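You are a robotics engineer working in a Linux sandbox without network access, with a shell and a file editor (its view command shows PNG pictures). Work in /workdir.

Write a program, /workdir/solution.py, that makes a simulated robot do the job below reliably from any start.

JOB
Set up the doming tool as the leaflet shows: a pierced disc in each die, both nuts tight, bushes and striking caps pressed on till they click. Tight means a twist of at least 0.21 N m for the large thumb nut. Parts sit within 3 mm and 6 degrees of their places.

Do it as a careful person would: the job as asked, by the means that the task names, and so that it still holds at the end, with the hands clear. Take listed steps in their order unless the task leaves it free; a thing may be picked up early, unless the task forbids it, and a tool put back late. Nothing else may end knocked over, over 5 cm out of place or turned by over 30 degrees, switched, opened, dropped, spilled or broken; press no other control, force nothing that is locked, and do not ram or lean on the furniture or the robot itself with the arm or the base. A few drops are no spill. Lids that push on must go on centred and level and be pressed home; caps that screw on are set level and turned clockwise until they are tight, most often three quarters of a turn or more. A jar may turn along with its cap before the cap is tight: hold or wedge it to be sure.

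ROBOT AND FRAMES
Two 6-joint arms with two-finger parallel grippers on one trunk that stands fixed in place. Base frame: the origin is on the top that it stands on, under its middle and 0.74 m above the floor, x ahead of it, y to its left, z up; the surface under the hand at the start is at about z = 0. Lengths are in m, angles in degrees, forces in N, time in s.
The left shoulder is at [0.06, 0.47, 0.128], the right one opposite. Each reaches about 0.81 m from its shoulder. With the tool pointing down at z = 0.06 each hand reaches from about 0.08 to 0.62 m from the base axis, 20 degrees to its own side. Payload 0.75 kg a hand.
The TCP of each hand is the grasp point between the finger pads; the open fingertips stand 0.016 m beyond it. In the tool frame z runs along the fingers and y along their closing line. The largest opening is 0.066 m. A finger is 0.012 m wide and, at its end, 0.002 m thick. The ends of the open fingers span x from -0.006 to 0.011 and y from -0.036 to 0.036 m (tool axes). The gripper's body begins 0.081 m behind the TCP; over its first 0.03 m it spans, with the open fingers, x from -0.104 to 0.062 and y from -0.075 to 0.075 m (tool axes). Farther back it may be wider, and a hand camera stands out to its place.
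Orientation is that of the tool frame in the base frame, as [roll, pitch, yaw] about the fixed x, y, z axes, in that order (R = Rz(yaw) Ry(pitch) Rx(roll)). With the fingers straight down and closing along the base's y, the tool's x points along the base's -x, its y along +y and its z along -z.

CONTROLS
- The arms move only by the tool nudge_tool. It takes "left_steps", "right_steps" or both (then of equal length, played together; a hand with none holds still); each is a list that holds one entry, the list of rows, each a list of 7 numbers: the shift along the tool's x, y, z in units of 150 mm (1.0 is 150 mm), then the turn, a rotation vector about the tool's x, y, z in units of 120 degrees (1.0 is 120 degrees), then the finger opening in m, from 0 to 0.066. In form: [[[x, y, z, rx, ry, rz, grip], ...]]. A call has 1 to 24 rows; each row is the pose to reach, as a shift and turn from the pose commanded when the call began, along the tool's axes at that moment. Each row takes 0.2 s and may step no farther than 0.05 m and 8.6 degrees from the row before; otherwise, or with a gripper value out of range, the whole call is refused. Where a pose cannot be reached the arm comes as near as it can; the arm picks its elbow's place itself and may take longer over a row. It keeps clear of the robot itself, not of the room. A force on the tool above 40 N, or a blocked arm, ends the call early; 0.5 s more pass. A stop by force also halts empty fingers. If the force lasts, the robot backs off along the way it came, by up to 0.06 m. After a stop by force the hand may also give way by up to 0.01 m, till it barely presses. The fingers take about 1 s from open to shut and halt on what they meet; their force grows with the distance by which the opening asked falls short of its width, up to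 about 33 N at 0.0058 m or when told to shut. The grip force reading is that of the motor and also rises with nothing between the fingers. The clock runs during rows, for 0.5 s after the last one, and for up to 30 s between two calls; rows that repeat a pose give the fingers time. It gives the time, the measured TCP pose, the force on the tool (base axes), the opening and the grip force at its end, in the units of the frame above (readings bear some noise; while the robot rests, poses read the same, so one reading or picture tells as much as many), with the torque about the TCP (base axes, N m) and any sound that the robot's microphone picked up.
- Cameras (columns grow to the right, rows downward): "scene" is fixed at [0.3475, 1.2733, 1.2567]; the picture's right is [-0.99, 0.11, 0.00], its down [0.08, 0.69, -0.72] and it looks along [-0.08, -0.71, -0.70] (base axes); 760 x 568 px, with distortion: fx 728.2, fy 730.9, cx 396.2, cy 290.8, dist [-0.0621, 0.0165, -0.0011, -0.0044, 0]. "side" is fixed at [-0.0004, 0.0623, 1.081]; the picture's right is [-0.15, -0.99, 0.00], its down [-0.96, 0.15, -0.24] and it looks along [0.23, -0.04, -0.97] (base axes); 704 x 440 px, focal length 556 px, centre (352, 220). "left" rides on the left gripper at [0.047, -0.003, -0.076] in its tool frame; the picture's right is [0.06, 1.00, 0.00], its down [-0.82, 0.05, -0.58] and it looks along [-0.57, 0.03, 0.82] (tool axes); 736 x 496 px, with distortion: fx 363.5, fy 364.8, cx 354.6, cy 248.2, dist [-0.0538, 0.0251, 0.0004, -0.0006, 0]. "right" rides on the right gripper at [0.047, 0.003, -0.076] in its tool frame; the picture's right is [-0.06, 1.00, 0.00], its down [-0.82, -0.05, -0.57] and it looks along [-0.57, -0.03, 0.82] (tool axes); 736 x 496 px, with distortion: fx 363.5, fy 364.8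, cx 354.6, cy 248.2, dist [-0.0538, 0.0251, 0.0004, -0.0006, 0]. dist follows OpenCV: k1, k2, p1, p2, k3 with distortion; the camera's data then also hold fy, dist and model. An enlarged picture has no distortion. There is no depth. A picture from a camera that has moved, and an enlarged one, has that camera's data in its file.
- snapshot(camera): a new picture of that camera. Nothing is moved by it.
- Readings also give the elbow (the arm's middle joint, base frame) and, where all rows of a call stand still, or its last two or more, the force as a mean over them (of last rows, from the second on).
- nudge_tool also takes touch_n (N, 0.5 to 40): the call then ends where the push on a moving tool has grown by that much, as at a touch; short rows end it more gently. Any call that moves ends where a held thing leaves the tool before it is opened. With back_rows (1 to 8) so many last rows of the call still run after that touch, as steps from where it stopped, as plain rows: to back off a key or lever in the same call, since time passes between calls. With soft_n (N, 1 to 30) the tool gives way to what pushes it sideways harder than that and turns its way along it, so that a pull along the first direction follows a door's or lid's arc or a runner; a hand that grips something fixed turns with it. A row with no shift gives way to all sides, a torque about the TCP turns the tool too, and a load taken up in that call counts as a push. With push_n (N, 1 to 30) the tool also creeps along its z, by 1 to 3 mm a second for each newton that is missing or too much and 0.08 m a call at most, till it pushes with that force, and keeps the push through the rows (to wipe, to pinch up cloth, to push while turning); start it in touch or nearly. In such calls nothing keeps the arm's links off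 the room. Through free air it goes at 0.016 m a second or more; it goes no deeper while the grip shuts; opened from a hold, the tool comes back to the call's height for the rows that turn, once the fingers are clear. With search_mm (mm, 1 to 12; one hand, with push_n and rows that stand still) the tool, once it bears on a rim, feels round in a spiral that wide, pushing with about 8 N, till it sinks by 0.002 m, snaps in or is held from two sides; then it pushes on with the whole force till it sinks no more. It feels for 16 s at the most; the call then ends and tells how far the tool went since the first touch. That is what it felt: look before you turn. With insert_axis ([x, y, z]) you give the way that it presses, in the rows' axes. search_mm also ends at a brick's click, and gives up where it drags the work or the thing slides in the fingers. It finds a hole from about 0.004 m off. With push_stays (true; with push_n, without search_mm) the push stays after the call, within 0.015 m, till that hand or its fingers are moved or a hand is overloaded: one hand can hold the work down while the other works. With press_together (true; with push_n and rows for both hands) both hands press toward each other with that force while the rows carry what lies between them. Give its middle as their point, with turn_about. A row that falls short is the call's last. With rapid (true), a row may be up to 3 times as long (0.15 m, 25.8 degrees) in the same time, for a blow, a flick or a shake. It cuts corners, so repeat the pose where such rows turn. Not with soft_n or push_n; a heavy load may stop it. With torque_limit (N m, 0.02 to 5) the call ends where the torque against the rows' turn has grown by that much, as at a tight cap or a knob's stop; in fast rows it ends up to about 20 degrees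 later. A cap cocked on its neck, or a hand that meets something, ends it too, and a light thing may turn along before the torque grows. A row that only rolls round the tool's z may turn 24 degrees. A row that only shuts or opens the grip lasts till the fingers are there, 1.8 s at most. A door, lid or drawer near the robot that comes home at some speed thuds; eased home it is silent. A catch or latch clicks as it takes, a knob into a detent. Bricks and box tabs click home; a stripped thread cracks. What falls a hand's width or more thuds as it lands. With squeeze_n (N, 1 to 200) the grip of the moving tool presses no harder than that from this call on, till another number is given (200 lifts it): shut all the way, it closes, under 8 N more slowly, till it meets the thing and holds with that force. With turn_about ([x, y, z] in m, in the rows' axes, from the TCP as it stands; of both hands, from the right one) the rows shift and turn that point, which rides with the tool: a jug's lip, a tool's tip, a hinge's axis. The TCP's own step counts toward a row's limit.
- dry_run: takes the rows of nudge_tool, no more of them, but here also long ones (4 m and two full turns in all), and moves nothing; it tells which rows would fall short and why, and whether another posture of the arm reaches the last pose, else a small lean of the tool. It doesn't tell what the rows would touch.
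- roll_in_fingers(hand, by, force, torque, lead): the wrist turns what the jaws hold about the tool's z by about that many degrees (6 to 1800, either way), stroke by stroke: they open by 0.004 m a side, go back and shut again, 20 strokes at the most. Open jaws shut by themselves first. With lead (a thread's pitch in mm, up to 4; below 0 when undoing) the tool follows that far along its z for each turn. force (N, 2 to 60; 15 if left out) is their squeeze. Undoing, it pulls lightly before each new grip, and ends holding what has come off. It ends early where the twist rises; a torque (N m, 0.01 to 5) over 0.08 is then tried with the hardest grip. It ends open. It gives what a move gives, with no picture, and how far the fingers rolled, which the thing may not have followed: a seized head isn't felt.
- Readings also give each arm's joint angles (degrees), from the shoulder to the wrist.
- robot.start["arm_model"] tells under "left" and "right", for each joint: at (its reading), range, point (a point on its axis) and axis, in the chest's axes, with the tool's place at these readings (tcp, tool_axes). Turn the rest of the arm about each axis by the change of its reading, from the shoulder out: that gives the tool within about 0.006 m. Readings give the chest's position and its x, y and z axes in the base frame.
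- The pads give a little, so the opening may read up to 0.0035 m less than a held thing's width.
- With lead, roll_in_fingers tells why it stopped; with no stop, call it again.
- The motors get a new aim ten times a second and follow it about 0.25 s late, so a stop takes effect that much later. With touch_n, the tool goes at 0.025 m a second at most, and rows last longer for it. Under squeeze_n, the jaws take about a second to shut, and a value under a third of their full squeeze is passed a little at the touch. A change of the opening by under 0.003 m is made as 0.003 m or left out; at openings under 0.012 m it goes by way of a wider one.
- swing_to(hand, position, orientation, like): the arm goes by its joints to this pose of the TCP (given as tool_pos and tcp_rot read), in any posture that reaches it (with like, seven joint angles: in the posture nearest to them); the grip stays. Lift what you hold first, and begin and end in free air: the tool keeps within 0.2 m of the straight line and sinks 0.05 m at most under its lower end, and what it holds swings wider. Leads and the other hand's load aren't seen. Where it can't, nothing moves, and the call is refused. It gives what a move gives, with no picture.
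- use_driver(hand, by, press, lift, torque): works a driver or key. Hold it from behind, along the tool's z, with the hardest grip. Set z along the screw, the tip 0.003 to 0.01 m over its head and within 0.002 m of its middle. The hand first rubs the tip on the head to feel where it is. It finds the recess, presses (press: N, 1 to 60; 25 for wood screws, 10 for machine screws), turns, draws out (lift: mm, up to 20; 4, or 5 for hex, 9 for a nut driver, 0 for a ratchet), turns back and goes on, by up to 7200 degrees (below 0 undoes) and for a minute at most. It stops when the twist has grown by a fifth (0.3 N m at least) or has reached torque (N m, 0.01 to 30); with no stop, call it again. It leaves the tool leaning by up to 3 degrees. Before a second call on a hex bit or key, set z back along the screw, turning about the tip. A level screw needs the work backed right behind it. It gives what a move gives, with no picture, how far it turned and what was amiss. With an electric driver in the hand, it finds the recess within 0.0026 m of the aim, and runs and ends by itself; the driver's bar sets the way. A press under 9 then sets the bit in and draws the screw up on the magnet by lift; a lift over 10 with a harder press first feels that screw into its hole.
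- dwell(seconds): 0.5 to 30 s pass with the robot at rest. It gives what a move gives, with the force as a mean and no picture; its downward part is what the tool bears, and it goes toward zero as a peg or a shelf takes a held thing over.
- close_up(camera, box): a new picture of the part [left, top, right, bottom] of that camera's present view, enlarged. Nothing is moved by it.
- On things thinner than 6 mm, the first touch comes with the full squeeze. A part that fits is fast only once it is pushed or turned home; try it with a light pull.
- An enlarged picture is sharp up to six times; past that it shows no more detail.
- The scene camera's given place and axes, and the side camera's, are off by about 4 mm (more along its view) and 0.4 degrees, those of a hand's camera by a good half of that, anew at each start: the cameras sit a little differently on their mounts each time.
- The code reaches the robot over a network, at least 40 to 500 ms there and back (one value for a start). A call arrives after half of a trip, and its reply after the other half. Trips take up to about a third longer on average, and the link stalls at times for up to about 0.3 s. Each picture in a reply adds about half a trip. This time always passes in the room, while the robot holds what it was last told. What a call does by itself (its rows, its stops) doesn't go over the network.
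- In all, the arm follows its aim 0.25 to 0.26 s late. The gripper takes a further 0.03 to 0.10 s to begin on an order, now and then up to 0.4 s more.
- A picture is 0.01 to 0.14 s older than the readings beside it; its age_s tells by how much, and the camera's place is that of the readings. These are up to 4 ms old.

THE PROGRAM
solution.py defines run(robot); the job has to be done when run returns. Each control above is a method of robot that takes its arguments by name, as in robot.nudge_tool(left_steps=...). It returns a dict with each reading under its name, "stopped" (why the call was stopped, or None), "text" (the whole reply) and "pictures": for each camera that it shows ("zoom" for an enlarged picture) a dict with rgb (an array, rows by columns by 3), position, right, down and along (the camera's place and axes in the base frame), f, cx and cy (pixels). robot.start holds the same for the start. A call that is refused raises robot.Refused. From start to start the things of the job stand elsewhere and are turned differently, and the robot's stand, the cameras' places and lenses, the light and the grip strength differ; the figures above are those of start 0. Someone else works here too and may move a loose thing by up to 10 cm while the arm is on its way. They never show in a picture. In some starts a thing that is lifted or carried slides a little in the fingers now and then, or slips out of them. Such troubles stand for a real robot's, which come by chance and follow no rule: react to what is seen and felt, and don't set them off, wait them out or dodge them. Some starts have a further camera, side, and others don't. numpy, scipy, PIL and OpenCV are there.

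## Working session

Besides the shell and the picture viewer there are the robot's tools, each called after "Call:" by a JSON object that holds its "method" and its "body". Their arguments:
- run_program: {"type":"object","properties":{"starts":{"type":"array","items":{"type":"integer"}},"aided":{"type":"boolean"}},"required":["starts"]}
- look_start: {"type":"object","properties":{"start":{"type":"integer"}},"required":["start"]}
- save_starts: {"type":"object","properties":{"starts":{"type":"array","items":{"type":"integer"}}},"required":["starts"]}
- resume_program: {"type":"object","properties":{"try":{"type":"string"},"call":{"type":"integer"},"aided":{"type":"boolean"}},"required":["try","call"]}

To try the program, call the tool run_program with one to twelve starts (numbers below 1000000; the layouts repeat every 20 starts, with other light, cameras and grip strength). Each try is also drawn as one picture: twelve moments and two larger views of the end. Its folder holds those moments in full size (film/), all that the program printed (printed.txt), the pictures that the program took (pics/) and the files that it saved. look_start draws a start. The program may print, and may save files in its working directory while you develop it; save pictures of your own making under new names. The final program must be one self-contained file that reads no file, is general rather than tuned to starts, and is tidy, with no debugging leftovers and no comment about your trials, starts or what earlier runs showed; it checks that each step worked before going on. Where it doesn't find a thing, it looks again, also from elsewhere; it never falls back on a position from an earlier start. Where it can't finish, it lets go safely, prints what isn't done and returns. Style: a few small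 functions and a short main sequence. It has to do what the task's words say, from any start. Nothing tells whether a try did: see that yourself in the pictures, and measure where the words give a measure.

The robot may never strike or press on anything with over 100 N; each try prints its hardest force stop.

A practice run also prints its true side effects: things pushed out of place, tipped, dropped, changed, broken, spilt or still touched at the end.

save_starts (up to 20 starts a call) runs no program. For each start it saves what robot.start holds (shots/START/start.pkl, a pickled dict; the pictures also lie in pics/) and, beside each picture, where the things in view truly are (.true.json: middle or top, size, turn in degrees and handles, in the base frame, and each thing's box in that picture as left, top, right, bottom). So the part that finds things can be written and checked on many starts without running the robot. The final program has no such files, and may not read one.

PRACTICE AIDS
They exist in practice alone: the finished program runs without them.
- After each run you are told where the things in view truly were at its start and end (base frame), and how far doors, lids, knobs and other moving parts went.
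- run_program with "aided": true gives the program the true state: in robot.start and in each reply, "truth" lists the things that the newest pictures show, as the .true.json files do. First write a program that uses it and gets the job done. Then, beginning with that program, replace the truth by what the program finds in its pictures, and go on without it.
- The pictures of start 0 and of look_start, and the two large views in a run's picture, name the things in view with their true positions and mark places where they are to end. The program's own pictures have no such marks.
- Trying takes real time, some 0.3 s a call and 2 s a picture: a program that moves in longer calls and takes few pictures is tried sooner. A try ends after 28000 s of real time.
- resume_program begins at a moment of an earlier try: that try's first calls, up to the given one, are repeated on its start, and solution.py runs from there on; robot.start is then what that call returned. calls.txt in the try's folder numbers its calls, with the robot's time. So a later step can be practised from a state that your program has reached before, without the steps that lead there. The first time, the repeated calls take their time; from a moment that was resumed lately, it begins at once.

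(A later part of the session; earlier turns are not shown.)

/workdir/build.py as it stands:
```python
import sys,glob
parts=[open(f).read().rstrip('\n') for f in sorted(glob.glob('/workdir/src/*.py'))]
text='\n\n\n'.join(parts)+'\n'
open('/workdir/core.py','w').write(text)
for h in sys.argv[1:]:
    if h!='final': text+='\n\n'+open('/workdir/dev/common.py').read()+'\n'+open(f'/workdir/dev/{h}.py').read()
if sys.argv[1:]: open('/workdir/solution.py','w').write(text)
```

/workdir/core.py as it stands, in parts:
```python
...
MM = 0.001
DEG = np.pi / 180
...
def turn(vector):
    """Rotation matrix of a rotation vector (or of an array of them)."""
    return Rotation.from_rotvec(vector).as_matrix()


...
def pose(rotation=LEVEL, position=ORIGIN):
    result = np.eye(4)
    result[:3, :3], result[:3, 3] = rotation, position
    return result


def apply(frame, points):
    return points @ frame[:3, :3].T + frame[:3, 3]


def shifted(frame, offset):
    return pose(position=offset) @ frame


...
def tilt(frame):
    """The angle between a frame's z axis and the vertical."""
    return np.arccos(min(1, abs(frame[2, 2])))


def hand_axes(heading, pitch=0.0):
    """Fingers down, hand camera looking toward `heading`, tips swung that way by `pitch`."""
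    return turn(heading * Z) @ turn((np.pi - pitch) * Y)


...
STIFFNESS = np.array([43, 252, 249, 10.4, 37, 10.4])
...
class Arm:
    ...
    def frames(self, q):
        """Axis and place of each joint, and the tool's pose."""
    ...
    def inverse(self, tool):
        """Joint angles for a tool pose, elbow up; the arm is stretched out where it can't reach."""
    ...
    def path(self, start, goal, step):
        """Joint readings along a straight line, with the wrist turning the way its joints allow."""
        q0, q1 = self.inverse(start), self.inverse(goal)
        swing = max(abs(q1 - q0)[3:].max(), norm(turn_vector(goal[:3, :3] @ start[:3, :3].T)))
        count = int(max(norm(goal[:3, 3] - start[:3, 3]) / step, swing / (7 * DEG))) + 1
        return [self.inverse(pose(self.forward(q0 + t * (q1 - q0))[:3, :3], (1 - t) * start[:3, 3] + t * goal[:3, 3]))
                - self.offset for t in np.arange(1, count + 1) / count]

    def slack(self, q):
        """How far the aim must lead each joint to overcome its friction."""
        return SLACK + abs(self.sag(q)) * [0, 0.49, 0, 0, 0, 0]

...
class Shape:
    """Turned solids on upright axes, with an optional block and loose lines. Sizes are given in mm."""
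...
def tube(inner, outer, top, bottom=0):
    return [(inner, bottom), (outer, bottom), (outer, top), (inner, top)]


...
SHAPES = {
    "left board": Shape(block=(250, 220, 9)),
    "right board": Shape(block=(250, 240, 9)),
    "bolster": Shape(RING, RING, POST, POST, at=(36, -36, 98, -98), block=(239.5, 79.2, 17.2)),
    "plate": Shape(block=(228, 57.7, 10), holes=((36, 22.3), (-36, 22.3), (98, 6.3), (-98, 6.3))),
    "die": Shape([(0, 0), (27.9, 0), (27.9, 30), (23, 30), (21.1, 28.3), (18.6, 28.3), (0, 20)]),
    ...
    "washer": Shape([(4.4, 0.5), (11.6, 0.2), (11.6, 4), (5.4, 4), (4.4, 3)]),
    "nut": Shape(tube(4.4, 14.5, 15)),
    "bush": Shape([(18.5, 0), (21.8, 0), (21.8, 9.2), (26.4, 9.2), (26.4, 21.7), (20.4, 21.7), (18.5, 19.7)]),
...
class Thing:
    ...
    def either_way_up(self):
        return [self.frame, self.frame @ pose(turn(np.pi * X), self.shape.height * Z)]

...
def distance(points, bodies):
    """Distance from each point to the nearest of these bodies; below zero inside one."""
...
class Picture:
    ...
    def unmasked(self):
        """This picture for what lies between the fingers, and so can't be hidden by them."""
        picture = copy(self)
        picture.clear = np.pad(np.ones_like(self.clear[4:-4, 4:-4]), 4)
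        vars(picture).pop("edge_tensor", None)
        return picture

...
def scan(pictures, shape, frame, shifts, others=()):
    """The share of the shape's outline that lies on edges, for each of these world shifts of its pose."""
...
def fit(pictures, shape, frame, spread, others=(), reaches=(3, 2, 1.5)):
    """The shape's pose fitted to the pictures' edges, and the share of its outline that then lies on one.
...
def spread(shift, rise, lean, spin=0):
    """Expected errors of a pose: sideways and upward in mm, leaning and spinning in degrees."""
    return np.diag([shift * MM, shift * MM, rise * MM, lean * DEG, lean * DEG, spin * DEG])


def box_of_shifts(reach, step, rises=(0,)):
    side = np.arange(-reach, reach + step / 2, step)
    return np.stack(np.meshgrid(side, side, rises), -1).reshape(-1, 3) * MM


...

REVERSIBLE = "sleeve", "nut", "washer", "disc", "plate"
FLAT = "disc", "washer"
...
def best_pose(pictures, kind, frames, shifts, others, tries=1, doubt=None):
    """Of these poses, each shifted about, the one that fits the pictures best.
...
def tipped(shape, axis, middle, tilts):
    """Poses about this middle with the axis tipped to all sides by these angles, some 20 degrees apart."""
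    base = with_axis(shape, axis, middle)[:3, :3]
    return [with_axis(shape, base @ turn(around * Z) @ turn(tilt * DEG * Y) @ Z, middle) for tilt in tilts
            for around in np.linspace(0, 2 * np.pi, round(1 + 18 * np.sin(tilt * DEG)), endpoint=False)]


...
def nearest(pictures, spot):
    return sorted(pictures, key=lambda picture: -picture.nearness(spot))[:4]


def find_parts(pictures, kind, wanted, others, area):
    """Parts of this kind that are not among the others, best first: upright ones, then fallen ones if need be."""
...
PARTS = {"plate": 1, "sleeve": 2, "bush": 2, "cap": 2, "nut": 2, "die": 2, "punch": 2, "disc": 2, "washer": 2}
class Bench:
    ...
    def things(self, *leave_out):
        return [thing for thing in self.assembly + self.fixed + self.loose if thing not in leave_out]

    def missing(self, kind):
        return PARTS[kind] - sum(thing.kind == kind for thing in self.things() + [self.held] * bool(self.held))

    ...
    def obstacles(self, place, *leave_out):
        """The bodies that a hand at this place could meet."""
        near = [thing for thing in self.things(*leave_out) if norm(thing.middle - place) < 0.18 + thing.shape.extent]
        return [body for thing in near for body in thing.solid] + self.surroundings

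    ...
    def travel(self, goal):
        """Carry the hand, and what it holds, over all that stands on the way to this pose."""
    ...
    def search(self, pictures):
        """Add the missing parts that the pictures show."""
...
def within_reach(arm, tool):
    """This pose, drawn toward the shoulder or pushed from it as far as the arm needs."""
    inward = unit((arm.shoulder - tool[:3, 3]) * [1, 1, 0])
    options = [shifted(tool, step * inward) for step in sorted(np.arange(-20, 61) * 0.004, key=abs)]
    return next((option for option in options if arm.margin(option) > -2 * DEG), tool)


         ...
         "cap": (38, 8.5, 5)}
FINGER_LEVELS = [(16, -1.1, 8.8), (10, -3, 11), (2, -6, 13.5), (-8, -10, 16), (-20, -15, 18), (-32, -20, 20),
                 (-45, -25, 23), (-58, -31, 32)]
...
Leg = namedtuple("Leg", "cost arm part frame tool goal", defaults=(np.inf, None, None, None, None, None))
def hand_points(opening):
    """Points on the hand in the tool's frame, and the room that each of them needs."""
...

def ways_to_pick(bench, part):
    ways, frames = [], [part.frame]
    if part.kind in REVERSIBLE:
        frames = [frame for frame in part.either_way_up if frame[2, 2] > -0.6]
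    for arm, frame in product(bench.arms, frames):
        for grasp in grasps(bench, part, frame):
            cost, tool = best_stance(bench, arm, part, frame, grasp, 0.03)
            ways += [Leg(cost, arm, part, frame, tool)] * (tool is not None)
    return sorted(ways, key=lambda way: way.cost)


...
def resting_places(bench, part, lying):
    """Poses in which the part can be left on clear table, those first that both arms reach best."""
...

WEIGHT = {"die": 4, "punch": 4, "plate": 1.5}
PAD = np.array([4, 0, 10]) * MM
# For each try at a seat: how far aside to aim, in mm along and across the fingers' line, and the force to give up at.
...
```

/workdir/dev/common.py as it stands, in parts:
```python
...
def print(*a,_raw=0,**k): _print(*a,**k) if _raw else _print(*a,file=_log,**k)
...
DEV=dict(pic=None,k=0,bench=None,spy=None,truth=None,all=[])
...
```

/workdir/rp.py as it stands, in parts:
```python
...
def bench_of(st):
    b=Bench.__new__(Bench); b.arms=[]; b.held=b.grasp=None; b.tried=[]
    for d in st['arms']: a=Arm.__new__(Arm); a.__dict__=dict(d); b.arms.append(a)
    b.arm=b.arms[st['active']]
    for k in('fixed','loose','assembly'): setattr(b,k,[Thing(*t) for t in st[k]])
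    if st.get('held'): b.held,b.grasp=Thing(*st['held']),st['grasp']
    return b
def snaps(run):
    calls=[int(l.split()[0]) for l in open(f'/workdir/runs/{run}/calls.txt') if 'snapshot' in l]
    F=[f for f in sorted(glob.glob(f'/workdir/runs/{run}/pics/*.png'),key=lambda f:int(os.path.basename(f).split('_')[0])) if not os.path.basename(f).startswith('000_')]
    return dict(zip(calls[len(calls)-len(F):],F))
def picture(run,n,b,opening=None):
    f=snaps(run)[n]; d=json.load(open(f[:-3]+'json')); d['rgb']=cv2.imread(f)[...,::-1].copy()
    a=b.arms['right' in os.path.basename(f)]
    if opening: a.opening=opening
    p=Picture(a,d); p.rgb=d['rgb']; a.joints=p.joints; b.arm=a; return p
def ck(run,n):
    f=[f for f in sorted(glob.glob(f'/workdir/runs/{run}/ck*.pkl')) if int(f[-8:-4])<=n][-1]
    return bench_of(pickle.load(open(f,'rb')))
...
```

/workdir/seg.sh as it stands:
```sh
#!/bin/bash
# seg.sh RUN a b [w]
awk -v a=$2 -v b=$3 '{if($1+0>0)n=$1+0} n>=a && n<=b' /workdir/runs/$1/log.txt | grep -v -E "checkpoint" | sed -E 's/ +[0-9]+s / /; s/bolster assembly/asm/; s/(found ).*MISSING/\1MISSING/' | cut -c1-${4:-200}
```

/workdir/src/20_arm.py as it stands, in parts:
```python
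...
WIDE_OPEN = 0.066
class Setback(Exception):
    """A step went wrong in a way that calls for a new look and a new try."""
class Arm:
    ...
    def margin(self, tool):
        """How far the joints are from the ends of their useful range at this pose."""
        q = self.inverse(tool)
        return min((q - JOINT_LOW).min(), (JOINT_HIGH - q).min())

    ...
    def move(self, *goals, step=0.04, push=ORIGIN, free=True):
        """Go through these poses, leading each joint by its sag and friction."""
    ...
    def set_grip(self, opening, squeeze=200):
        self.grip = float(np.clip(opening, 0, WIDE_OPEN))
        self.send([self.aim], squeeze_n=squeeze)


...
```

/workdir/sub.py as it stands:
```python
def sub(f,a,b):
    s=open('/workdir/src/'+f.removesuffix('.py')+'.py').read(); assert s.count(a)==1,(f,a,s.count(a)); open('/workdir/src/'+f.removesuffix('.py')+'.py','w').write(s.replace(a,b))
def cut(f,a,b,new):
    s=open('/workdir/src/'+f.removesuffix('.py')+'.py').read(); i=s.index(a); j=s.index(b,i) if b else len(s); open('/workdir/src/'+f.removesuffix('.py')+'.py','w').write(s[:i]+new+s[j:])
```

View /workdir/v/a.png

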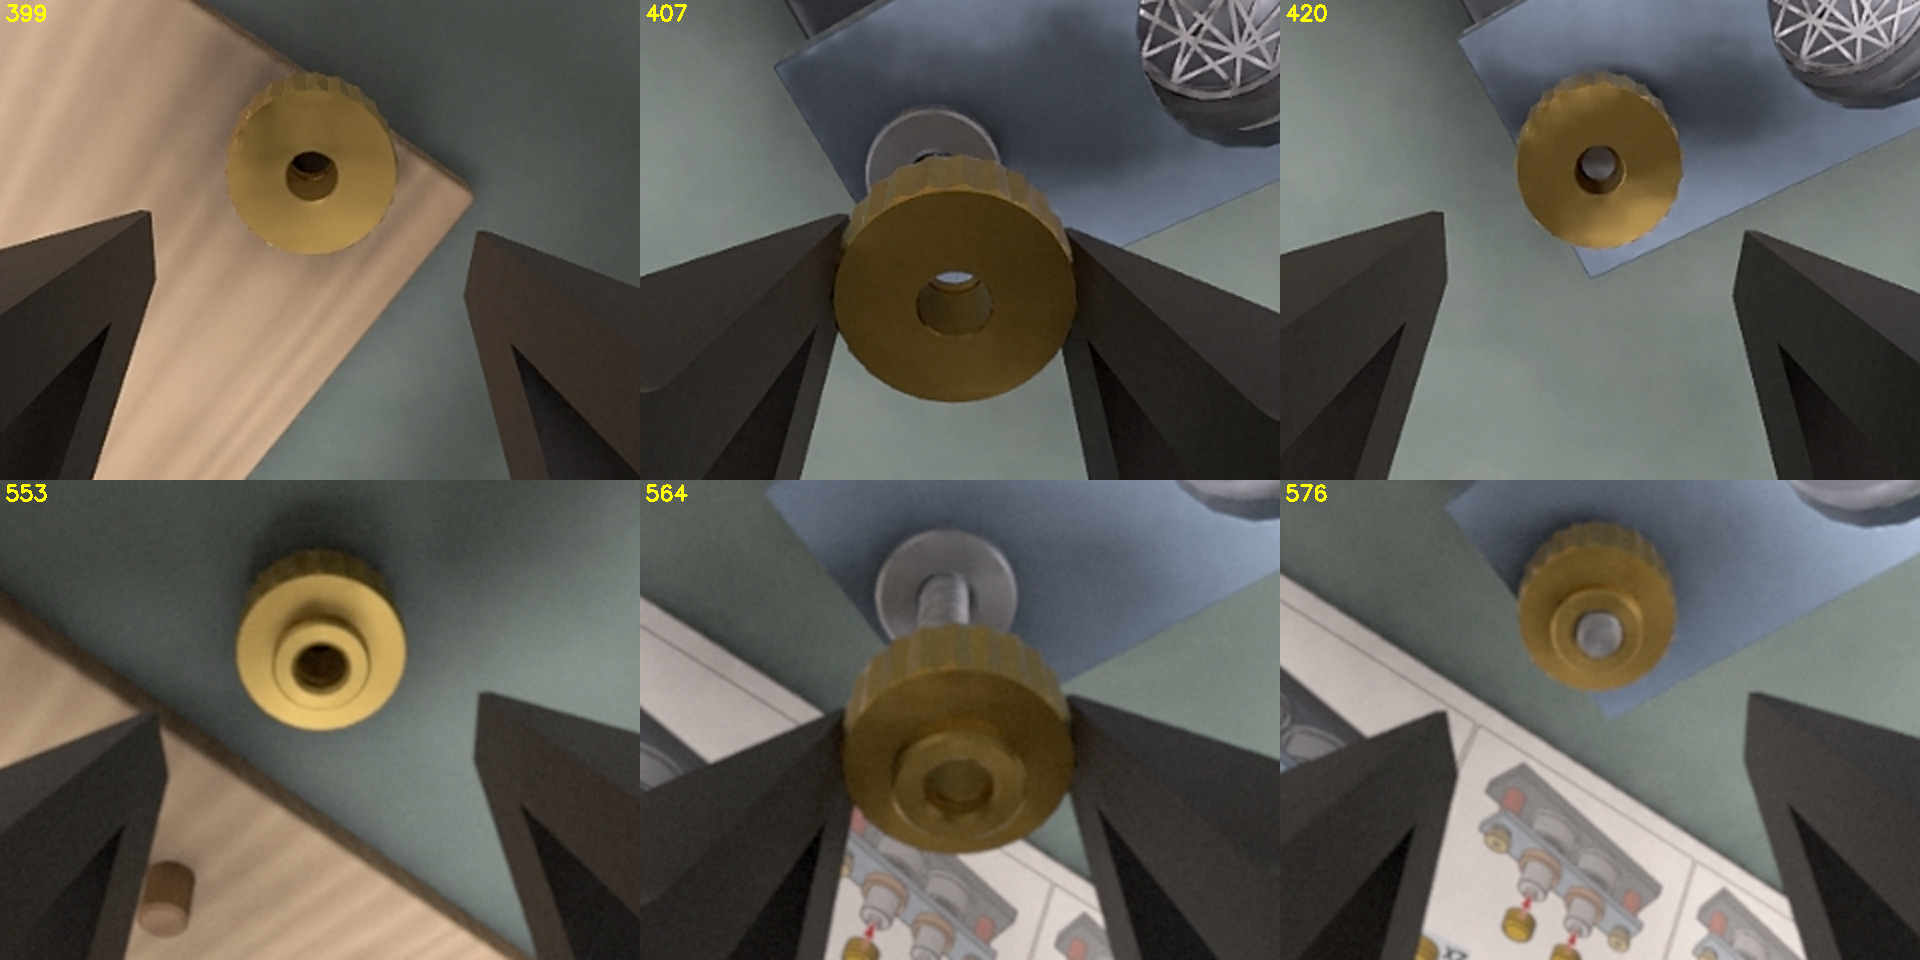

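```bash
cd /workdir && python3 build.py && cat > t23.py <<'EOF'
from rp import *
import core; core.note=lambda *a:None
run='046_start76'
def load(n):
    b=bench_of(pickle.load(open(f'runs/{run}/s{n:04d}.pkl','rb'))); p=picture(run,n,b); return b,p
C=[]
for n,flip in (409,0),(407,0),(566,1),(564,1):
    b,p=load(n); f=b.arm.tool@inv(b.grasp); p=p.unmasked()
    C.append((p,Thing('nut',f).either_way_up[flip]))
def shape(r,h,R=14.5,ri=4.4,ch=0): return Shape([(ri+ch,0),(r,0),(r,h),(R,h),(R,15),(ri,15)])
def score(s):
    out=[]
    for p,f in C:
        sh=box_of_shifts(4,1,np.arange(-5,6)); f=shifted(f,sh[scan([p],s,f,sh).argmax()])
        for re_ in (4,3),(2,1.5): f,sc=fit([p],s,f,spread(2,2,2),(),re_)
        out.append(sc)
    return np.round(out,2)
print('tube',score(SHAPES['nut']))
for h in 3,3.5,4,4.5,5,5.5,6:
    print(h,[ (r,score(shape(r,h)).tolist()) for r in (7,7.5,8)])
for ch in .4,.8,1.2: print('ch',ch,score(shape(7.5,4,ch=ch)),score(shape(7.5,5,ch=ch)))
EOF
python3 t23.py
cat > t24.py <<'EOF'
from rp import *
import re
b=bench_of(pickle.load(open('runs/046_start64/ck%04d.pkl'%sorted(int(f[-8:-4]) for f in glob.glob('runs/046_start64/ck*'))[0],'rb')))
def ghost(arm,q):
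    axes,places,tool=arm.frames(q); J=np.c_[np.cross(axes,tool[:3,3]-places),axes]
    per=np.linalg.inv(J)[:3]*(arm.slack(q)*STIFFNESS)
    return max(norm(per@np.array(s)) for s in product((1,-1),repeat=6))
rows=[]
for d in sorted(glob.glob('runs/04[3-6]_*')):
    log=open(d+'/log.txt').read(); stops={int(m) for m in re.findall(r'STOP (\d+) .*force on',log)}
    ev=sorted([(int(m[0]),m[1],m[2]) for m in re.findall(r'^ *(\d+) +\d+s [lr] (\w+) (grip|seat|check)',log,re.M)])
    for l in open(d+'/moves.txt'):
        n=int(l.split()[0]); v=[np.array(eval(x)) for x in re.findall(r'\[[^\]]*\]',l)]
        tool=pose(Rotation.from_euler('xyz',v[1],degrees=True).as_matrix(),v[0])
        arm=min(b.arms,key=lambda a:abs(a.inverse(tool)[2]/DEG-v[3][3]))
        last=[e for e in ev if e[0]<n][-1:]; arm.load=WEIGHT.get(last[0][1],0) if last and last[0][2]=='grip' else 0
        q=arm.inverse(tool)
        if q[2]<75*DEG: rows.append((n in stops,ghost(arm,q),q[2]/DEG,arm.load,tool[2,3],tilt(tool)/DEG,d[5:],n))
R=np.array([r[:6] for r in rows],float)
for lo,hi in (0,30),(30,35),(35,40),(40,45),(45,50),(50,55),(55,60),(60,70),(70,999):
    m=(R[:,1]>=lo)&(R[:,1]<hi); print('ghost',lo,hi,'moves',m.sum(),'stops',int(R[m,0].sum()),'| loaded',(m&(R[:,3]>2)).sum(),int(R[m&(R[:,3]>2),0].sum()))
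for lo in range(20,75,5):
    m=(R[:,2]>=lo)&(R[:,2]<lo+5); print('elbow',lo,'moves',m.sum(),'stops',int(R[m,0].sum()),'| loaded',(m&(R[:,3]>2)).sum(),int(R[m&(R[:,3]>2),0].sum()))
EOF
python3 t24.py
```

```text
tube [0.52 0.54 0.54 0.49]
3 [(7, [0.56, 0.63, 0.53, 0.52]), (7.5, [0.56, 0.63, 0.52, 0.52]), (8, [0.56, 0.63, 0.52, 0.47])]
3.5 [(7, [0.57, 0.66, 0.52, 0.51]), (7.5, [0.57, 0.66, 0.55, 0.55]), (8, [0.57, 0.66, 0.56, 0.57])]
4 [(7, [0.54, 0.64, 0.47, 0.51]), (7.5, [0.54, 0.64, 0.56, 0.56]), (8, [0.54, 0.64, 0.54, 0.59])]
4.5 [(7, [0.54, 0.63, 0.5, 0.53]), (7.5, [0.54, 0.63, 0.55, 0.54]), (8, [0.54, 0.63, 0.55, 0.52])]
5 [(7, [0.5, 0.63, 0.57, 0.58]), (7.5, [0.5, 0.63, 0.52, 0.45]), (8, [0.5, 0.63, 0.48, 0.46])]
5.5 [(7, [0.51, 0.64, 0.52, 0.52]), (7.5, [0.51, 0.64, 0.55, 0.53]), (8, [0.51, 0.64, 0.51, 0.56])]
6 [(7, [0.53, 0.61, 0.52, 0.53]), (7.5, [0.53, 0.61, 0.52, 0.56]), (8, [0.53, 0.61, 0.56, 0.51])]
ch 0.4 [0.57 0.64 0.56 0.55] [0.54 0.62 0.52 0.53]
ch 0.8 [0.61 0.66 0.57 0.58] [0.58 0.65 0.51 0.48]
ch 1.2 [0.58 0.67 0.57 0.58] [0.54 0.67 0.48 0.54]
ghost 0 30 moves 4344 stops 0 | loaded 184 0
ghost 30 35 moves 1540 stops 0 | loaded 222 0
ghost 35 40 moves 1612 stops 0 | loaded 120 0
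ghost 40 45 moves 1021 stops 0 | loaded 201 0
ghost 45 50 moves 472 stops 0 | loaded 133 0
ghost 50 55 moves 235 stops 0 | loaded 85 0
ghost 55 60 moves 191 stops 0 | loaded 40 0
ghost 60 70 moves 206 stops 0 | loaded 49 0
ghost 70 999 moves 621 stops 0 | loaded 84 0
elbow 20 moves 54 stops 0 | loaded 5 0
elbow 25 moves 445 stops 0 | loaded 40 0
elbow 30 moves 235 stops 0 | loaded 30 0
elbow 35 moves 359 stops 0 | loaded 61 0
elbow 40 moves 683 stops 0 | loaded 99 0
elbow 45 moves 1514 stops 0 | loaded 211 0
elbow 50 moves 1348 stops 0 | loaded 195 0
elbow 55 moves 1105 stops 0 | loaded 93 0
elbow 60 moves 1351 stops 0 | loaded 167 0
elbow 65 moves 1941 stops 0 | loaded 106 0
elbow 70 moves 1207 stops 0 | loaded 111 0
```

```bash
cd /workdir && sed -i 's/stops={int(m) for/stops={int(m)+1 for/' t24.py && cat >> t24.py <<'EOF'
from collections import Counter
print(Counter((r[6],round(r[2]/5)*5,r[3],round(r[1],-1),round(r[5],-1)) for r in rows if r[0]))
print('loaded, ghost>60, no stop',Counter((r[6],round(r[2]/10)*10) for r in rows if not r[0] and r[3]>2 and r[1]>60))
EOF
python3 t24.py | cut -c1-1500
```

```text
ghost 0 30 moves 4344 stops 0 | loaded 184 0
ghost 30 35 moves 1540 stops 0 | loaded 222 0
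ghost 35 40 moves 1612 stops 0 | loaded 120 0
ghost 40 45 moves 1021 stops 0 | loaded 201 0
ghost 45 50 moves 472 stops 10 | loaded 133 10
ghost 50 55 moves 235 stops 3 | loaded 85 3
ghost 55 60 moves 191 stops 1 | loaded 40 1
ghost 60 70 moves 206 stops 0 | loaded 49 0
ghost 70 999 moves 621 stops 19 | loaded 84 19
elbow 20 moves 54 stops 1 | loaded 5 1
elbow 25 moves 445 stops 8 | loaded 40 8
elbow 30 moves 235 stops 9 | loaded 30 9
elbow 35 moves 359 stops 1 | loaded 61 1
elbow 40 moves 683 stops 2 | loaded 99 2
elbow 45 moves 1514 stops 11 | loaded 211 11
elbow 50 moves 1348 stops 1 | loaded 195 1
elbow 55 moves 1105 stops 0 | loaded 93 0
elbow 60 moves 1351 stops 0 | loaded 167 0
elbow 65 moves 1941 stops 0 | loaded 106 0
elbow 70 moves 1207 stops 0 | loaded 111 0
Counter({('046_start67', 50, 4, np.float64(50.0), np.float64(50.0)): 5, ('046_start64', 35, 4, np.float64(80.0), np.float64(10.0)): 4, ('046_start64', 30, 4, np.float64(100.0), np.float64(20.0)): 3, ('044_start47', 50, 4, np.float64(50.0), np.float64(50.0)): 2, ('044_start47', 45, 4, np.float64(50.0), np.float64(40.0)): 2, ('046_start64', 30, 4, np.float64(90.0), np.float64(20.0)): 2, ('046_start64', 30, 4, np.float64(90.0), np.float64(10.0)): 2, ('046_start67', 45, 4, np.float64(50.0), np.float64(50.0)): 2, ('044_start44', 25, 4, np.float64(110.0), np.float64(20.0)): 1, ('044_start44', 30, 4, np.float64(100.0), np.float64(20.0)): 1, ('044_start44', 25, 4, np.float64(130.0), np.float64(20.0)): 1, ('044_start44', 30, 4, np.float64(100.0), np.float64(10.0)): 1, ('044_start44', 30, 4, np.float64(90.0), np.float64(10.0)): 1, ('044_start47', 45, 4, np.float64(50.0), np.float64(50.0)): 1, ('044_start47', 45, 4, np.float64(60.0), np.float64(40.0)): 1, ('046_start64', 30, 4, np.float64(80.0), np.float64(20.0)): 1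, ('046_start64', 30, 4, np.float64(80.0), np.float64(10.0)): 1, ('046_start67', 45, 4, np.float64(50.0), np.float64(40.0)): 1, ('046_start74', 35, 4, np.float64(70.0), np.float64(40.0)): 1})
loaded, ghost>60, no stop Counter({('043_start35', 40): 10, ('043_start55', 40): 9, ('046_start64', 40): 9, ('043_start21', 30): 8, ('044_start46', 40): 8, ('043_start21', 40): 4, ('043_start35', 30): 4, ('045_start68', 30): 4, ('046_start74', 30): 4, ('044_start42', 30): 3, ('044_start46', 30): 3, ('044_start47', 30): 3, ('044_start49', 40): 3, ('045_start62', 40): 3, ('043_start38', 30): 2, ('043_start55', 30): 2, ('043_start58', 30): 2, ('044_start44', 30): 2, ('044_start51', 30): 2, ('045_start62', 30): 2, ('045_start68', 40): 2, ('046_start64', 30): 2, ('046_start67', 30): 2, ('046_start76', 30): 2, ('043_start20', 40): 1, ('043_start39', 40): 1, ('043_start39', 30): 1, ('043_start59', 40): 1, ('043_start59', 30): 1, ('044_start43', 40): 1, ('044_start43', 30): 1, ('044_start44', 40): 1, ('044_start46', 20): 1, ('044_start48', 40): 1, ('044_start48', 30): 1, ('044_start51', 40): 1, ('044_start52', 30): 1, ('044_start52', 40): 1, ('045_start62', 20): 1, ('046_start60', 40): 1, ('046_start61', 30): 1, ('046_start67', 20): 1, ('046_start74', 20): 1})
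```

```bash
cd /workdir && cat > t25.py <<'EOF'
from rp import *
import re
rows=[]
for d in sorted(glob.glob('runs/04[3-6]_*')):
    log=open(d+'/log.txt').read(); stops=[int(m) for m in re.findall(r'STOP (\d+) .*force on',log)]
    M={int(l.split()[0]):[np.array(eval(x)) for x in re.findall(r'\[[^\]]*\]',l)] for l in open(d+'/moves.txt')}
    for n,s,k in re.findall(r'^ *(\d+) +\d+s ([lr]) (die|punch|plate) grip',log,re.M):
        n=int(n); v=M[n]; r=np.hypot(v[0][0]-.06,v[0][1]-(.47 if s=='l' else -.47))
        rows.append((round(r,3),k,'pick',round(v[3][3]),sum(n<x<n+20 for x in stops),d[9:]))
        m=re.search(r'^ *(\d+) +\d+s [lr]  lowered',log[log.index(' %d '%n):],re.M)
        if m and int(m[1])<n+25: v=M[int(m[1])]; r=np.hypot(v[0][0]-.06,v[0][1]-(.47 if s=='l' else -.47)); rows.append((round(r,3),k,'put',round(v[3][3]),0,d[9:]))
for r in sorted(rows)[::-1][:46]: print(*r,end=' | ')
print(len(rows))
EOF
python3 t25.py
```

```text
0.692 punch pick 56 8 start67 | 0.69 punch pick 55 6 start47 | 0.682 punch pick 54 0 start74 | 0.682 punch pick 47 1 start74 | 0.667 punch pick 47 0 start60 | 0.665 punch pick 44 0 start20 | 0.653 die pick 36 5 start44 | 0.652 die put 36 0 start21 | 0.652 die pick 36 9 start64 | 0.649 die put 36 0 start46 | 0.648 die put 57 0 start61 | 0.648 die put 40 0 start64 | 0.646 punch put 69 0 start64 | 0.646 die put 42 0 start44 | 0.643 punch put 76 0 start44 | 0.637 die put 47 0 start76 | 0.628 die put 52 0 start51 | 0.628 die pick 55 0 start53 | 0.627 die put 48 0 start52 | 0.626 die put 54 0 start50 | 0.623 die put 45 0 start43 | 0.623 die pick 55 0 start70 | 0.621 die put 39 0 start55 | 0.621 die put 36 0 start35 | 0.62 die put 46 0 start62 | 0.619 die put 44 0 start42 | 0.618 die put 53 0 start43 | 0.615 die put 49 0 start35 | 0.614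 die put 45 0 start55 | 0.6 die put 42 0 start68 | 0.599 die put 46 0 start48 | 0.598 die put 50 0 start58 | 0.598 die put 46 0 start46 | 0.596 die put 53 0 start38 | 0.591 die put 46 0 start42 | 0.59 die put 49 0 start21 | 0.59 die put 42 0 start62 | 0.589 punch put 64 0 start48 | 0.589 die put 53 0 start76 | 0.589 die put 50 0 start67 | 0.589 die put 50 0 start61 | 0.587 die put 50 0 start47 | 0.585 die put 53 0 start60 | 0.585 die put 53 0 start20 | 0.58 punch put 55 0 start67 | 0.579 die put 52 0 start39 | 327
```

```bash
cd /workdir && python3 - <<'EOF'
from sub import *
sub('30_shapes','''    "nut": Shape(tube(4.4, 14.5, 15)),''','''    "nut": Shape([(5.2, 0), (7.8, 0), (7.8, 3.5), (14.5, 3.5), (14.5, 15), (4.4, 15), (4.4, 0.8)]),''')
sub('60_find','''REVERSIBLE = "sleeve", "nut", "washer", "disc", "plate"''','''REVERSIBLE = "sleeve", "washer", "disc", "plate"''')
sub('80_handle','''WEIGHT = {"die": 4, "punch": 4, "plate": 1.5}
''','')
sub('75_plan','''FINGER_LEVELS =''','''WEIGHT = {"die": 4, "punch": 4, "plate": 1.5}
FINGER_LEVELS =''')
sub('75_plan','''def ways_to_pick(bench, part):
''','''def ways_to_pick(bench, part):
    """The grasps that can take the part as it lies, best first. Heavy parts are hard to lift at full stretch."""
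''')
sub('75_plan','''            ways += [Leg(cost, arm, part, frame, tool)] * (tool is not None)
''','''            if tool is not None:
                strain = WEIGHT.get(part.kind, 0) * max(0, norm(tool[:2, 3] - arm.shoulder[:2]) - 0.6) / 0.04
                ways.append(Leg(cost + strain, arm, part, frame, tool))
''')
EOF
python3 build.py && cat > t26.py <<'EOF'
from rp import *
import core,sys; core.note=lambda *a:None
from multiprocessing import Pool
def lean(f): return np.arccos(np.clip(f[2,2],-1,1))/DEG
def one(a):
    run,lo,hi=a
    S=[n for n in snaps(run) if lo<=n<=hi]
    f=sorted(glob.glob(f'runs/{run}/ck*'))[0] if lo==0 else f'runs/{run}/s{S[-1]:04d}.pkl'
    st=pickle.load(open(f,'rb')); b=bench_of(st); P=[picture(run,n,b,0.066) for n in S]
    b.loose=[t for t in b.loose if t.kind!='nut' and (lo or list(PARTS).index(t.kind)<4)]
    left,right=b.fixed[:2]; area=(0.07,b.far_edge+0.025),(right.frame[1,3]-0.28,left.frame[1,3]+0.26)
    F=find_parts(P,'nut',b.missing('nut'),b.things(),area)[:b.missing('nut')]; T=[t for t in st['truth'] if 'nut' in t['name']]; out=[]
    for p in F:
        t=min(T,key=lambda t:norm(t['centre']-p.middle)); near=nearest(P,p.middle)
        r=best_pose(near,'nut',tipped(p.shape,-p.frame[:3,2],p.middle,(0,)),box_of_shifts(10,2),b.things())
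        out.append('d%.0f lean %.0f/%d sc %.2f ev %.0f flip %.0f'%(norm(t['centre']-p.middle)/MM,lean(p.frame),t['tilt'],p.score,p.evidence,r.evidence))
    return run[9:]+' '+' | '.join(out)
J=[(os.path.basename(d),0,int(sorted(glob.glob(d+'/ck*'))[0][-8:-4])) for d in sorted(glob.glob('runs/04[3-6]_*'))]+[('046_start76',525,544)]
with Pool(2) as p: print('\n'.join(p.map(one,J)))
EOF
time OMP_NUM_THREADS=1 python3 t26.py
```

```text
20 d1 lean 4/0 sc 1.31 ev 248 flip 202 | d4 lean 4/0 sc 1.31 ev 270 flip 199
21 d4 lean 4/0 sc 1.31 ev 261 flip 206 | d5 lean 3/0 sc 1.30 ev 248 flip 186
35 d9 lean 3/0 sc 1.28 ev 247 flip 167 | d10 lean 3/0 sc 1.25 ev 245 flip 183
38 d11 lean 2/0 sc 1.35 ev 280 flip 225 | d11 lean 3/0 sc 1.22 ev 232 flip 182
39 d4 lean 1/0 sc 1.33 ev 266 flip 213 | d5 lean 1/0 sc 1.28 ev 255 flip 210
55 d10 lean 3/0 sc 1.33 ev 268 flip 203 | d11 lean 3/0 sc 1.27 ev 254 flip 202
58 d11 lean 3/0 sc 1.31 ev 261 flip 204 | d11 lean 0/0 sc 1.24 ev 240 flip 189
59 d4 lean 4/0 sc 1.30 ev 259 flip 186 | d6 lean 1/0 sc 1.25 ev 241 flip 170
42 d2 lean 4/0 sc 1.26 ev 243 flip 173 | d2 lean 4/0 sc 1.26 ev 223 flip 157
43 d4 lean 2/0 sc 1.28 ev 250 flip 194 | d4 lean 2/0 sc 1.23 ev 233 flip 195
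44 d3 lean 1/0 sc 1.38 ev 296 flip 215 | d2 lean 1/0 sc 1.33 ev 276 flip 216
45 d7 lean 2/0 sc 1.26 ev 253 flip 185 | d7 lean 1/0 sc 1.24 ev 226 flip 158
46 d4 lean 1/0 sc 1.28 ev 255 flip 191 | d4 lean 2/0 sc 1.25 ev 244 flip 167
47 d6 lean 2/0 sc 1.32 ev 256 flip 183 | d6 lean 0/0 sc 1.17 ev 212 flip 121
48 d3 lean 2/0 sc 1.34 ev 276 flip 209 | d3 lean 18/19 sc 1.32 ev 268 flip 209
49 d3 lean 1/0 sc 1.34 ev 281 flip 226 | d4 lean 0/0 sc 1.28 ev 255 flip 198
50 d3 lean 2/0 sc 1.29 ev 247 flip 199 | d2 lean 3/0 sc 1.29 ev 236 flip 174
51 d3 lean 2/0 sc 1.28 ev 252 flip 193 | d3 lean 2/0 sc 1.23 ev 239 flip 201
52 d1 lean 1/0 sc 1.30 ev 259 flip 205 | d1 lean 17/18 sc 1.27 ev 253 flip 195
53 d3 lean 2/0 sc 1.24 ev 243 flip 188 | d5 lean 2/0 sc 1.24 ev 240 flip 161
62 d1 lean 4/0 sc 1.26 ev 229 flip 168 | d2 lean 4/0 sc 1.25 ev 234 flip 172
65 d8 lean 2/0 sc 1.34 ev 281 flip 206 | d7 lean 1/0 sc 1.19 ev 220 flip 203
68 d3 lean 17/19 sc 1.26 ev 241 flip 180 | d2 lean 5/0 sc 1.26 ev 236 flip 164
70 d3 lean 1/0 sc 1.33 ev 241 flip 190 | d3 lean 3/0 sc 1.29 ev 240 flip 188
60 d4 lean 4/0 sc 1.34 ev 280 flip 216 | d1 lean 3/0 sc 1.33 ev 261 flip 221
61 d5 lean 1/0 sc 1.39 ev 289 flip 215 | d5 lean 2/0 sc 1.36 ev 283 flip 231
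64 d3 lean 4/0 sc 1.34 ev 279 flip 221 | d3 lean 1/0 sc 1.32 ev 274 flip 219
67 d6 lean 1/0 sc 1.19 ev 204 flip 136 | d7 lean 1/0 sc 1.15 ev 203 flip 101
74 d3 lean 1/0 sc 1.40 ev 283 flip 213 | d3 lean 1/0 sc 1.38 ev 299 flip 209
76 d5 lean 1/0 sc 1.36 ev 285 flip 231 | d5 lean 18/18 sc 1.32 ev 269 flip 198
76 d5 lean 177/180 sc 1.27 ev 413 flip 284
real	0m30.438s
user	0m51.173s
sys	0m2.097s
```

```bash
cd /workdir && echo '{"try":"046_start76","call":549,"upto":11}' > dev/resume.json && python3 build.py full && cat > dev/e52.py <<'EOF'
_pick=pick
def pick(bench,leg):
    kind=leg.part.kind
    if DEV.get('dropped')==DEV['done'] or kind not in('die','nut','bush','cap','plate','washer','punch') or (kind!='plate' and DEV['done']%2!=DEV['seed']%2): return _pick(bench,leg)
    DEV['dropped']=DEV['done']; rng=np.random.default_rng([DEV['seed'],DEV['done']])
    if kind in('plate','washer','punch'):
        _pick(bench,leg); arm=bench.arm
        arm.move(within_reach(arm,shifted(arm.tool,0.05*Z)@pose(turn(-20*DEG*Y))))
    else:
        ways=[w for w in ways_to_pick(bench,leg.part) if tilt(w.tool)>35*DEG and w.cost<6]
        if not ways: return _pick(bench,leg)
        leg=ways[0]; _pick(bench,leg); arm=bench.arm
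        spot=resting_places(bench,leg.part,False)[rng.integers(3)][:3,3]; opts=[]
        for h in range(0,360,20):
            for p in (-75,-65,65,75):
                t=pose(hand_axes(h*DEG,p*DEG),spot+0.10*Z); f=t@inv(bench.grasp)
                pts=apply(t,hand_points(.066)[0])
                if arm.margin(t)>8*DEG and f[2,2]<-0.15 and distance(pts,bench.obstacles(spot)).min()>0.015 and pts[:,2].min()>.015: opts.append((f[2,2]+.3*rng.random(),t))
        if opts: bench.travel(min(opts,key=lambda o:o[0])[1])
    arm.set_grip(WIDE_OPEN); arm.stopped='left the tool'; print('DROP',DEV['spy'].n,kind)
    raise Setback('dev drop')
_run=run
def run(robot):
    DEV['limit']=2000; DEV['seed']=int(abs(robot.start['left_tool_pos'][0]*1e4)+abs(robot.start['right_tool_pos'][1]*1e4))
    _run(robot)
EOF
```

```text
(no output)
```

Call:
{"method": "resume_program", "body": {"try": "046_start76", "call": 549, "aided": true}}

```text
start 76: the program ran to its end; ended at 1382 s after 213 calls; force stops 0; side effects: none; picture: runs/047_start76/film.png
truly, at the start (base frame, m): die bolster middle [0.325, -0.077, 0.046], turned -17.0 degrees; guide plate middle [0.326, -0.455, 0.026], turned -7.0 degrees; cup die middle [0.43, 0.205, 0.024], turned -22.0 degrees; pierced disc middle [0.35, 0.255, 0.024], turned -90.0 degrees; post sleeve middle [0.225, 0.181, 0.03], turned -159.0 degrees; thick washer middle [0.285, 0.265, 0.021], turned -90.0 degrees; doming punch middle [0.435, -0.203, 0.018], turned -5.0 degrees; cup die middle [0.402, 0.091, 0.024], turned -42.0 degrees; pierced disc middle [0.35, 0.18, 0.024], turned -90.0 degrees; post sleeve middle [0.247, 0.085, 0.03], turned -7.0 degrees; thick washer middle [0.285, 0.15, 0.021], turned -90.0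 degrees; doming punch middle [0.423, -0.381, 0.044], turned -97.0 degrees; large thumb nut middle [0.437, 0.28, 0.017], turned -180.0 degrees; guide bush middle [0.346, -0.286, 0.02], turned -97.0 degrees; striking cap middle [0.29, -0.248, 0.019], turned -83.0 degrees; large thumb nut middle [0.326, 0.06, 0.009], turned -91.0 degrees
truly, at the end (base frame, m): die bolster middle [0.325, -0.077, 0.046], turned -17.0 degrees; guide plate middle [0.325, -0.078, 0.065], turned -17.0 degrees; cup die middle [0.359, -0.088, 0.033], turned -24.0 degrees; pierced disc middle [0.359, -0.088, 0.046], turned -95.0 degrees; post sleeve middle [0.232, -0.048, 0.039], turned -102.0 degrees; thick washer middle [0.231, -0.048, 0.072], turned -170.0 degrees; doming punch middle [0.435, -0.203, 0.018], turned -5.0 degrees; cup die middle [0.29, -0.066, 0.033], turned -30.0 degrees; pierced disc middle [0.29, -0.066, 0.046], turned -109.0 degrees; post sleeve middle [0.419, -0.107, 0.039], turned -48.0 degrees; thick washer middle [0.419, -0.106, 0.072], turned 135.0 degrees; doming punch middle [0.423, -0.381, 0.044], turned -97.0 degrees; large thumb nut middle [0.232, -0.048, 0.081], turned 76.0 degrees; guide bush middle [0.346, -0.286, 0.02], turned -97.0 degrees; striking cap middle [0.29, -0.248, 0.019], turned -83.0 degrees; large thumb nut middle [0.419, -0.107, 0.081], turned -79.0 degrees
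```

```bash
cd /workdir && ./seg.sh 047_start76 549 800 140 | grep -v -E "asm|bare|stroke" | head -40; echo '{}' > dev/resume.json; python3 build.py e52
```

```text
  562 r  found bus[333,-370,19]0.00 bus[343,-286,20]0.00 cap[286,-248,17]T5:0.00 cap[252,-350,16]0.00 pun[431,-199,17]T91:0.00 pun[420,-380,
  562 l  leg nut [355.4 38.8 8.9] lean 171 tool 41 pitch 50 cost 39.3 STAGE [161.5 27.4 14.5][-0.2 -1.0 -0.0]
  568 l nut check [2.4 2.3 -0.2][-0.2 0.7 0.1] 0.78
  575 l nut grip open 29.0 [5.2 1.8 3.3]
  580 l nut hand [-1.7 0.1 0.8][-0.4 -7.1 0.4] 0.62 0.94 SLID
  582 l nut hand [-0.2 0.1 -0.1][0.0 -1.6 -0.0] 0.94 0.97 
  586 l  lowered  [0.4 0.4 2.3]3 [0.5 -0.2 1.0]4 [0.1 -0.9 0.9]6 29.0
  590 l nut check [3.1 -1.8 0.1][0.5 -0.1 0.4] 1.06
  590 l  leg nut [163.2 18.2 14.5] lean 91 tool 4 pitch 90 cost 10.0 STAGE [161.6 12.7 14.5][-0.2 1.0 -0.0]
  593 l nut check [-0.2 1.5 -0.2][-0.3 0.1 0.2] 1.06
  597 l nut grip open 28.1 [-0.4 -4.7 7.7]
  602 l nut hand [1.0 -0.3 0.1][-0.0 0.4 -0.0] 0.95 0.97 
  604 l nut hand [0.1 -0.4 0.2][-0.0 0.1 -0.0] 0.97 0.95 
  606 l  lowered  [-0.1 0.2 2.8]3 [-0.1 0.3 -1.2]3 28.1
  610 l nut check [0.3 0.8 -0.3][0.3 0.1 0.1] 1.06
  610 l  leg nut [160.3 20.8 14.2] lean 90 tool 43 pitch 50 cost 7.3 
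  613 l nut check [-0.0 -1.3 1.5][-0.4 -0.1 0.6] 1.15
  619 l nut grip open 29.0 [5.4 12.2 8.0]
  624 l nut hand [-2.5 0.2 -1.2][0.0 1.0 0.0] 1.10 1.20 
  626 l nut hand [0.6 -0.3 -0.8][-0.0 -0.5 -0.0] 1.20 1.20 
  632 l  lowered  [0.0 0.3 12.3]3 [1.4 -0.7 11.8]4 [1.5 -0.7 10.1]7 [1.5 -0.6 10.2]6 [1.6 -0.7 10.2]7 29.0
  635 l nut hand [-0.6 0.2 0.2][0.0 -0.4 0.0] 1.22 1.22 
  637 l nut hand [0.1 0.4 -0.3][0.0 0.0 0.0] 1.20 1.20 
  641 l  lowered  [-0.2 0.3 12.0]2 [0.4 -0.1 10.1]6 [0.6 -0.1 10.0]7 29.0
  644 l nut hand [0.2 -0.2 -0.1][-0.0 -0.1 -0.0] 1.22 1.20 
  646 l nut hand [-0.2 -0.1 0.0][0.0 -0.1 0.0] 1.20 1.20 
  655 l  lowered  [-0.5 0.4 11.0]1 [1.1 -1.0 9.4]4 [0.9 -0.9 6.5]3 [0.8 -0.2 2.2]2 [0.8 -0.3 2.1]7 [0.7 -0.5 2.1]6 [0.7 -0.7 2.0]9 29.0
  659 l nut seat [0.8 0.6 1.5][-1.0 -0.0 -0.0] 1.17
  665 r nut check [0.2 0.5 -2.4][0.2 0.1 -0.0] 1.16
  675 r nut check [-0.0 0.3 -1.0][0.1 0.2 0.0] 1.22
  687 r nut check [-0.0 0.4 -1.0][0.0 0.2 0.0] 1.19
  697 r nut check [-0.1 0.3 -1.2][0.2 0.1 -0.0] 1.20
  710 r nut check [-0.2 0.1 -0.8][0.1 0.1 -0.0] 1.17
  721 r nut check [-0.2 -0.0 -0.8][0.1 0.0 -0.0] 1.19
  734 r nut check [-0.1 0.1 -0.8][0.2 -0.1 -0.0] 1.17
  744 r nut check [0.3 0.4 -0.5][0.0 -0.3 -0.0] 1.18
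  759 r nut check [0.2 0.1 -0.8][0.1 -0.4 -0.0] 1.18
DONE
```

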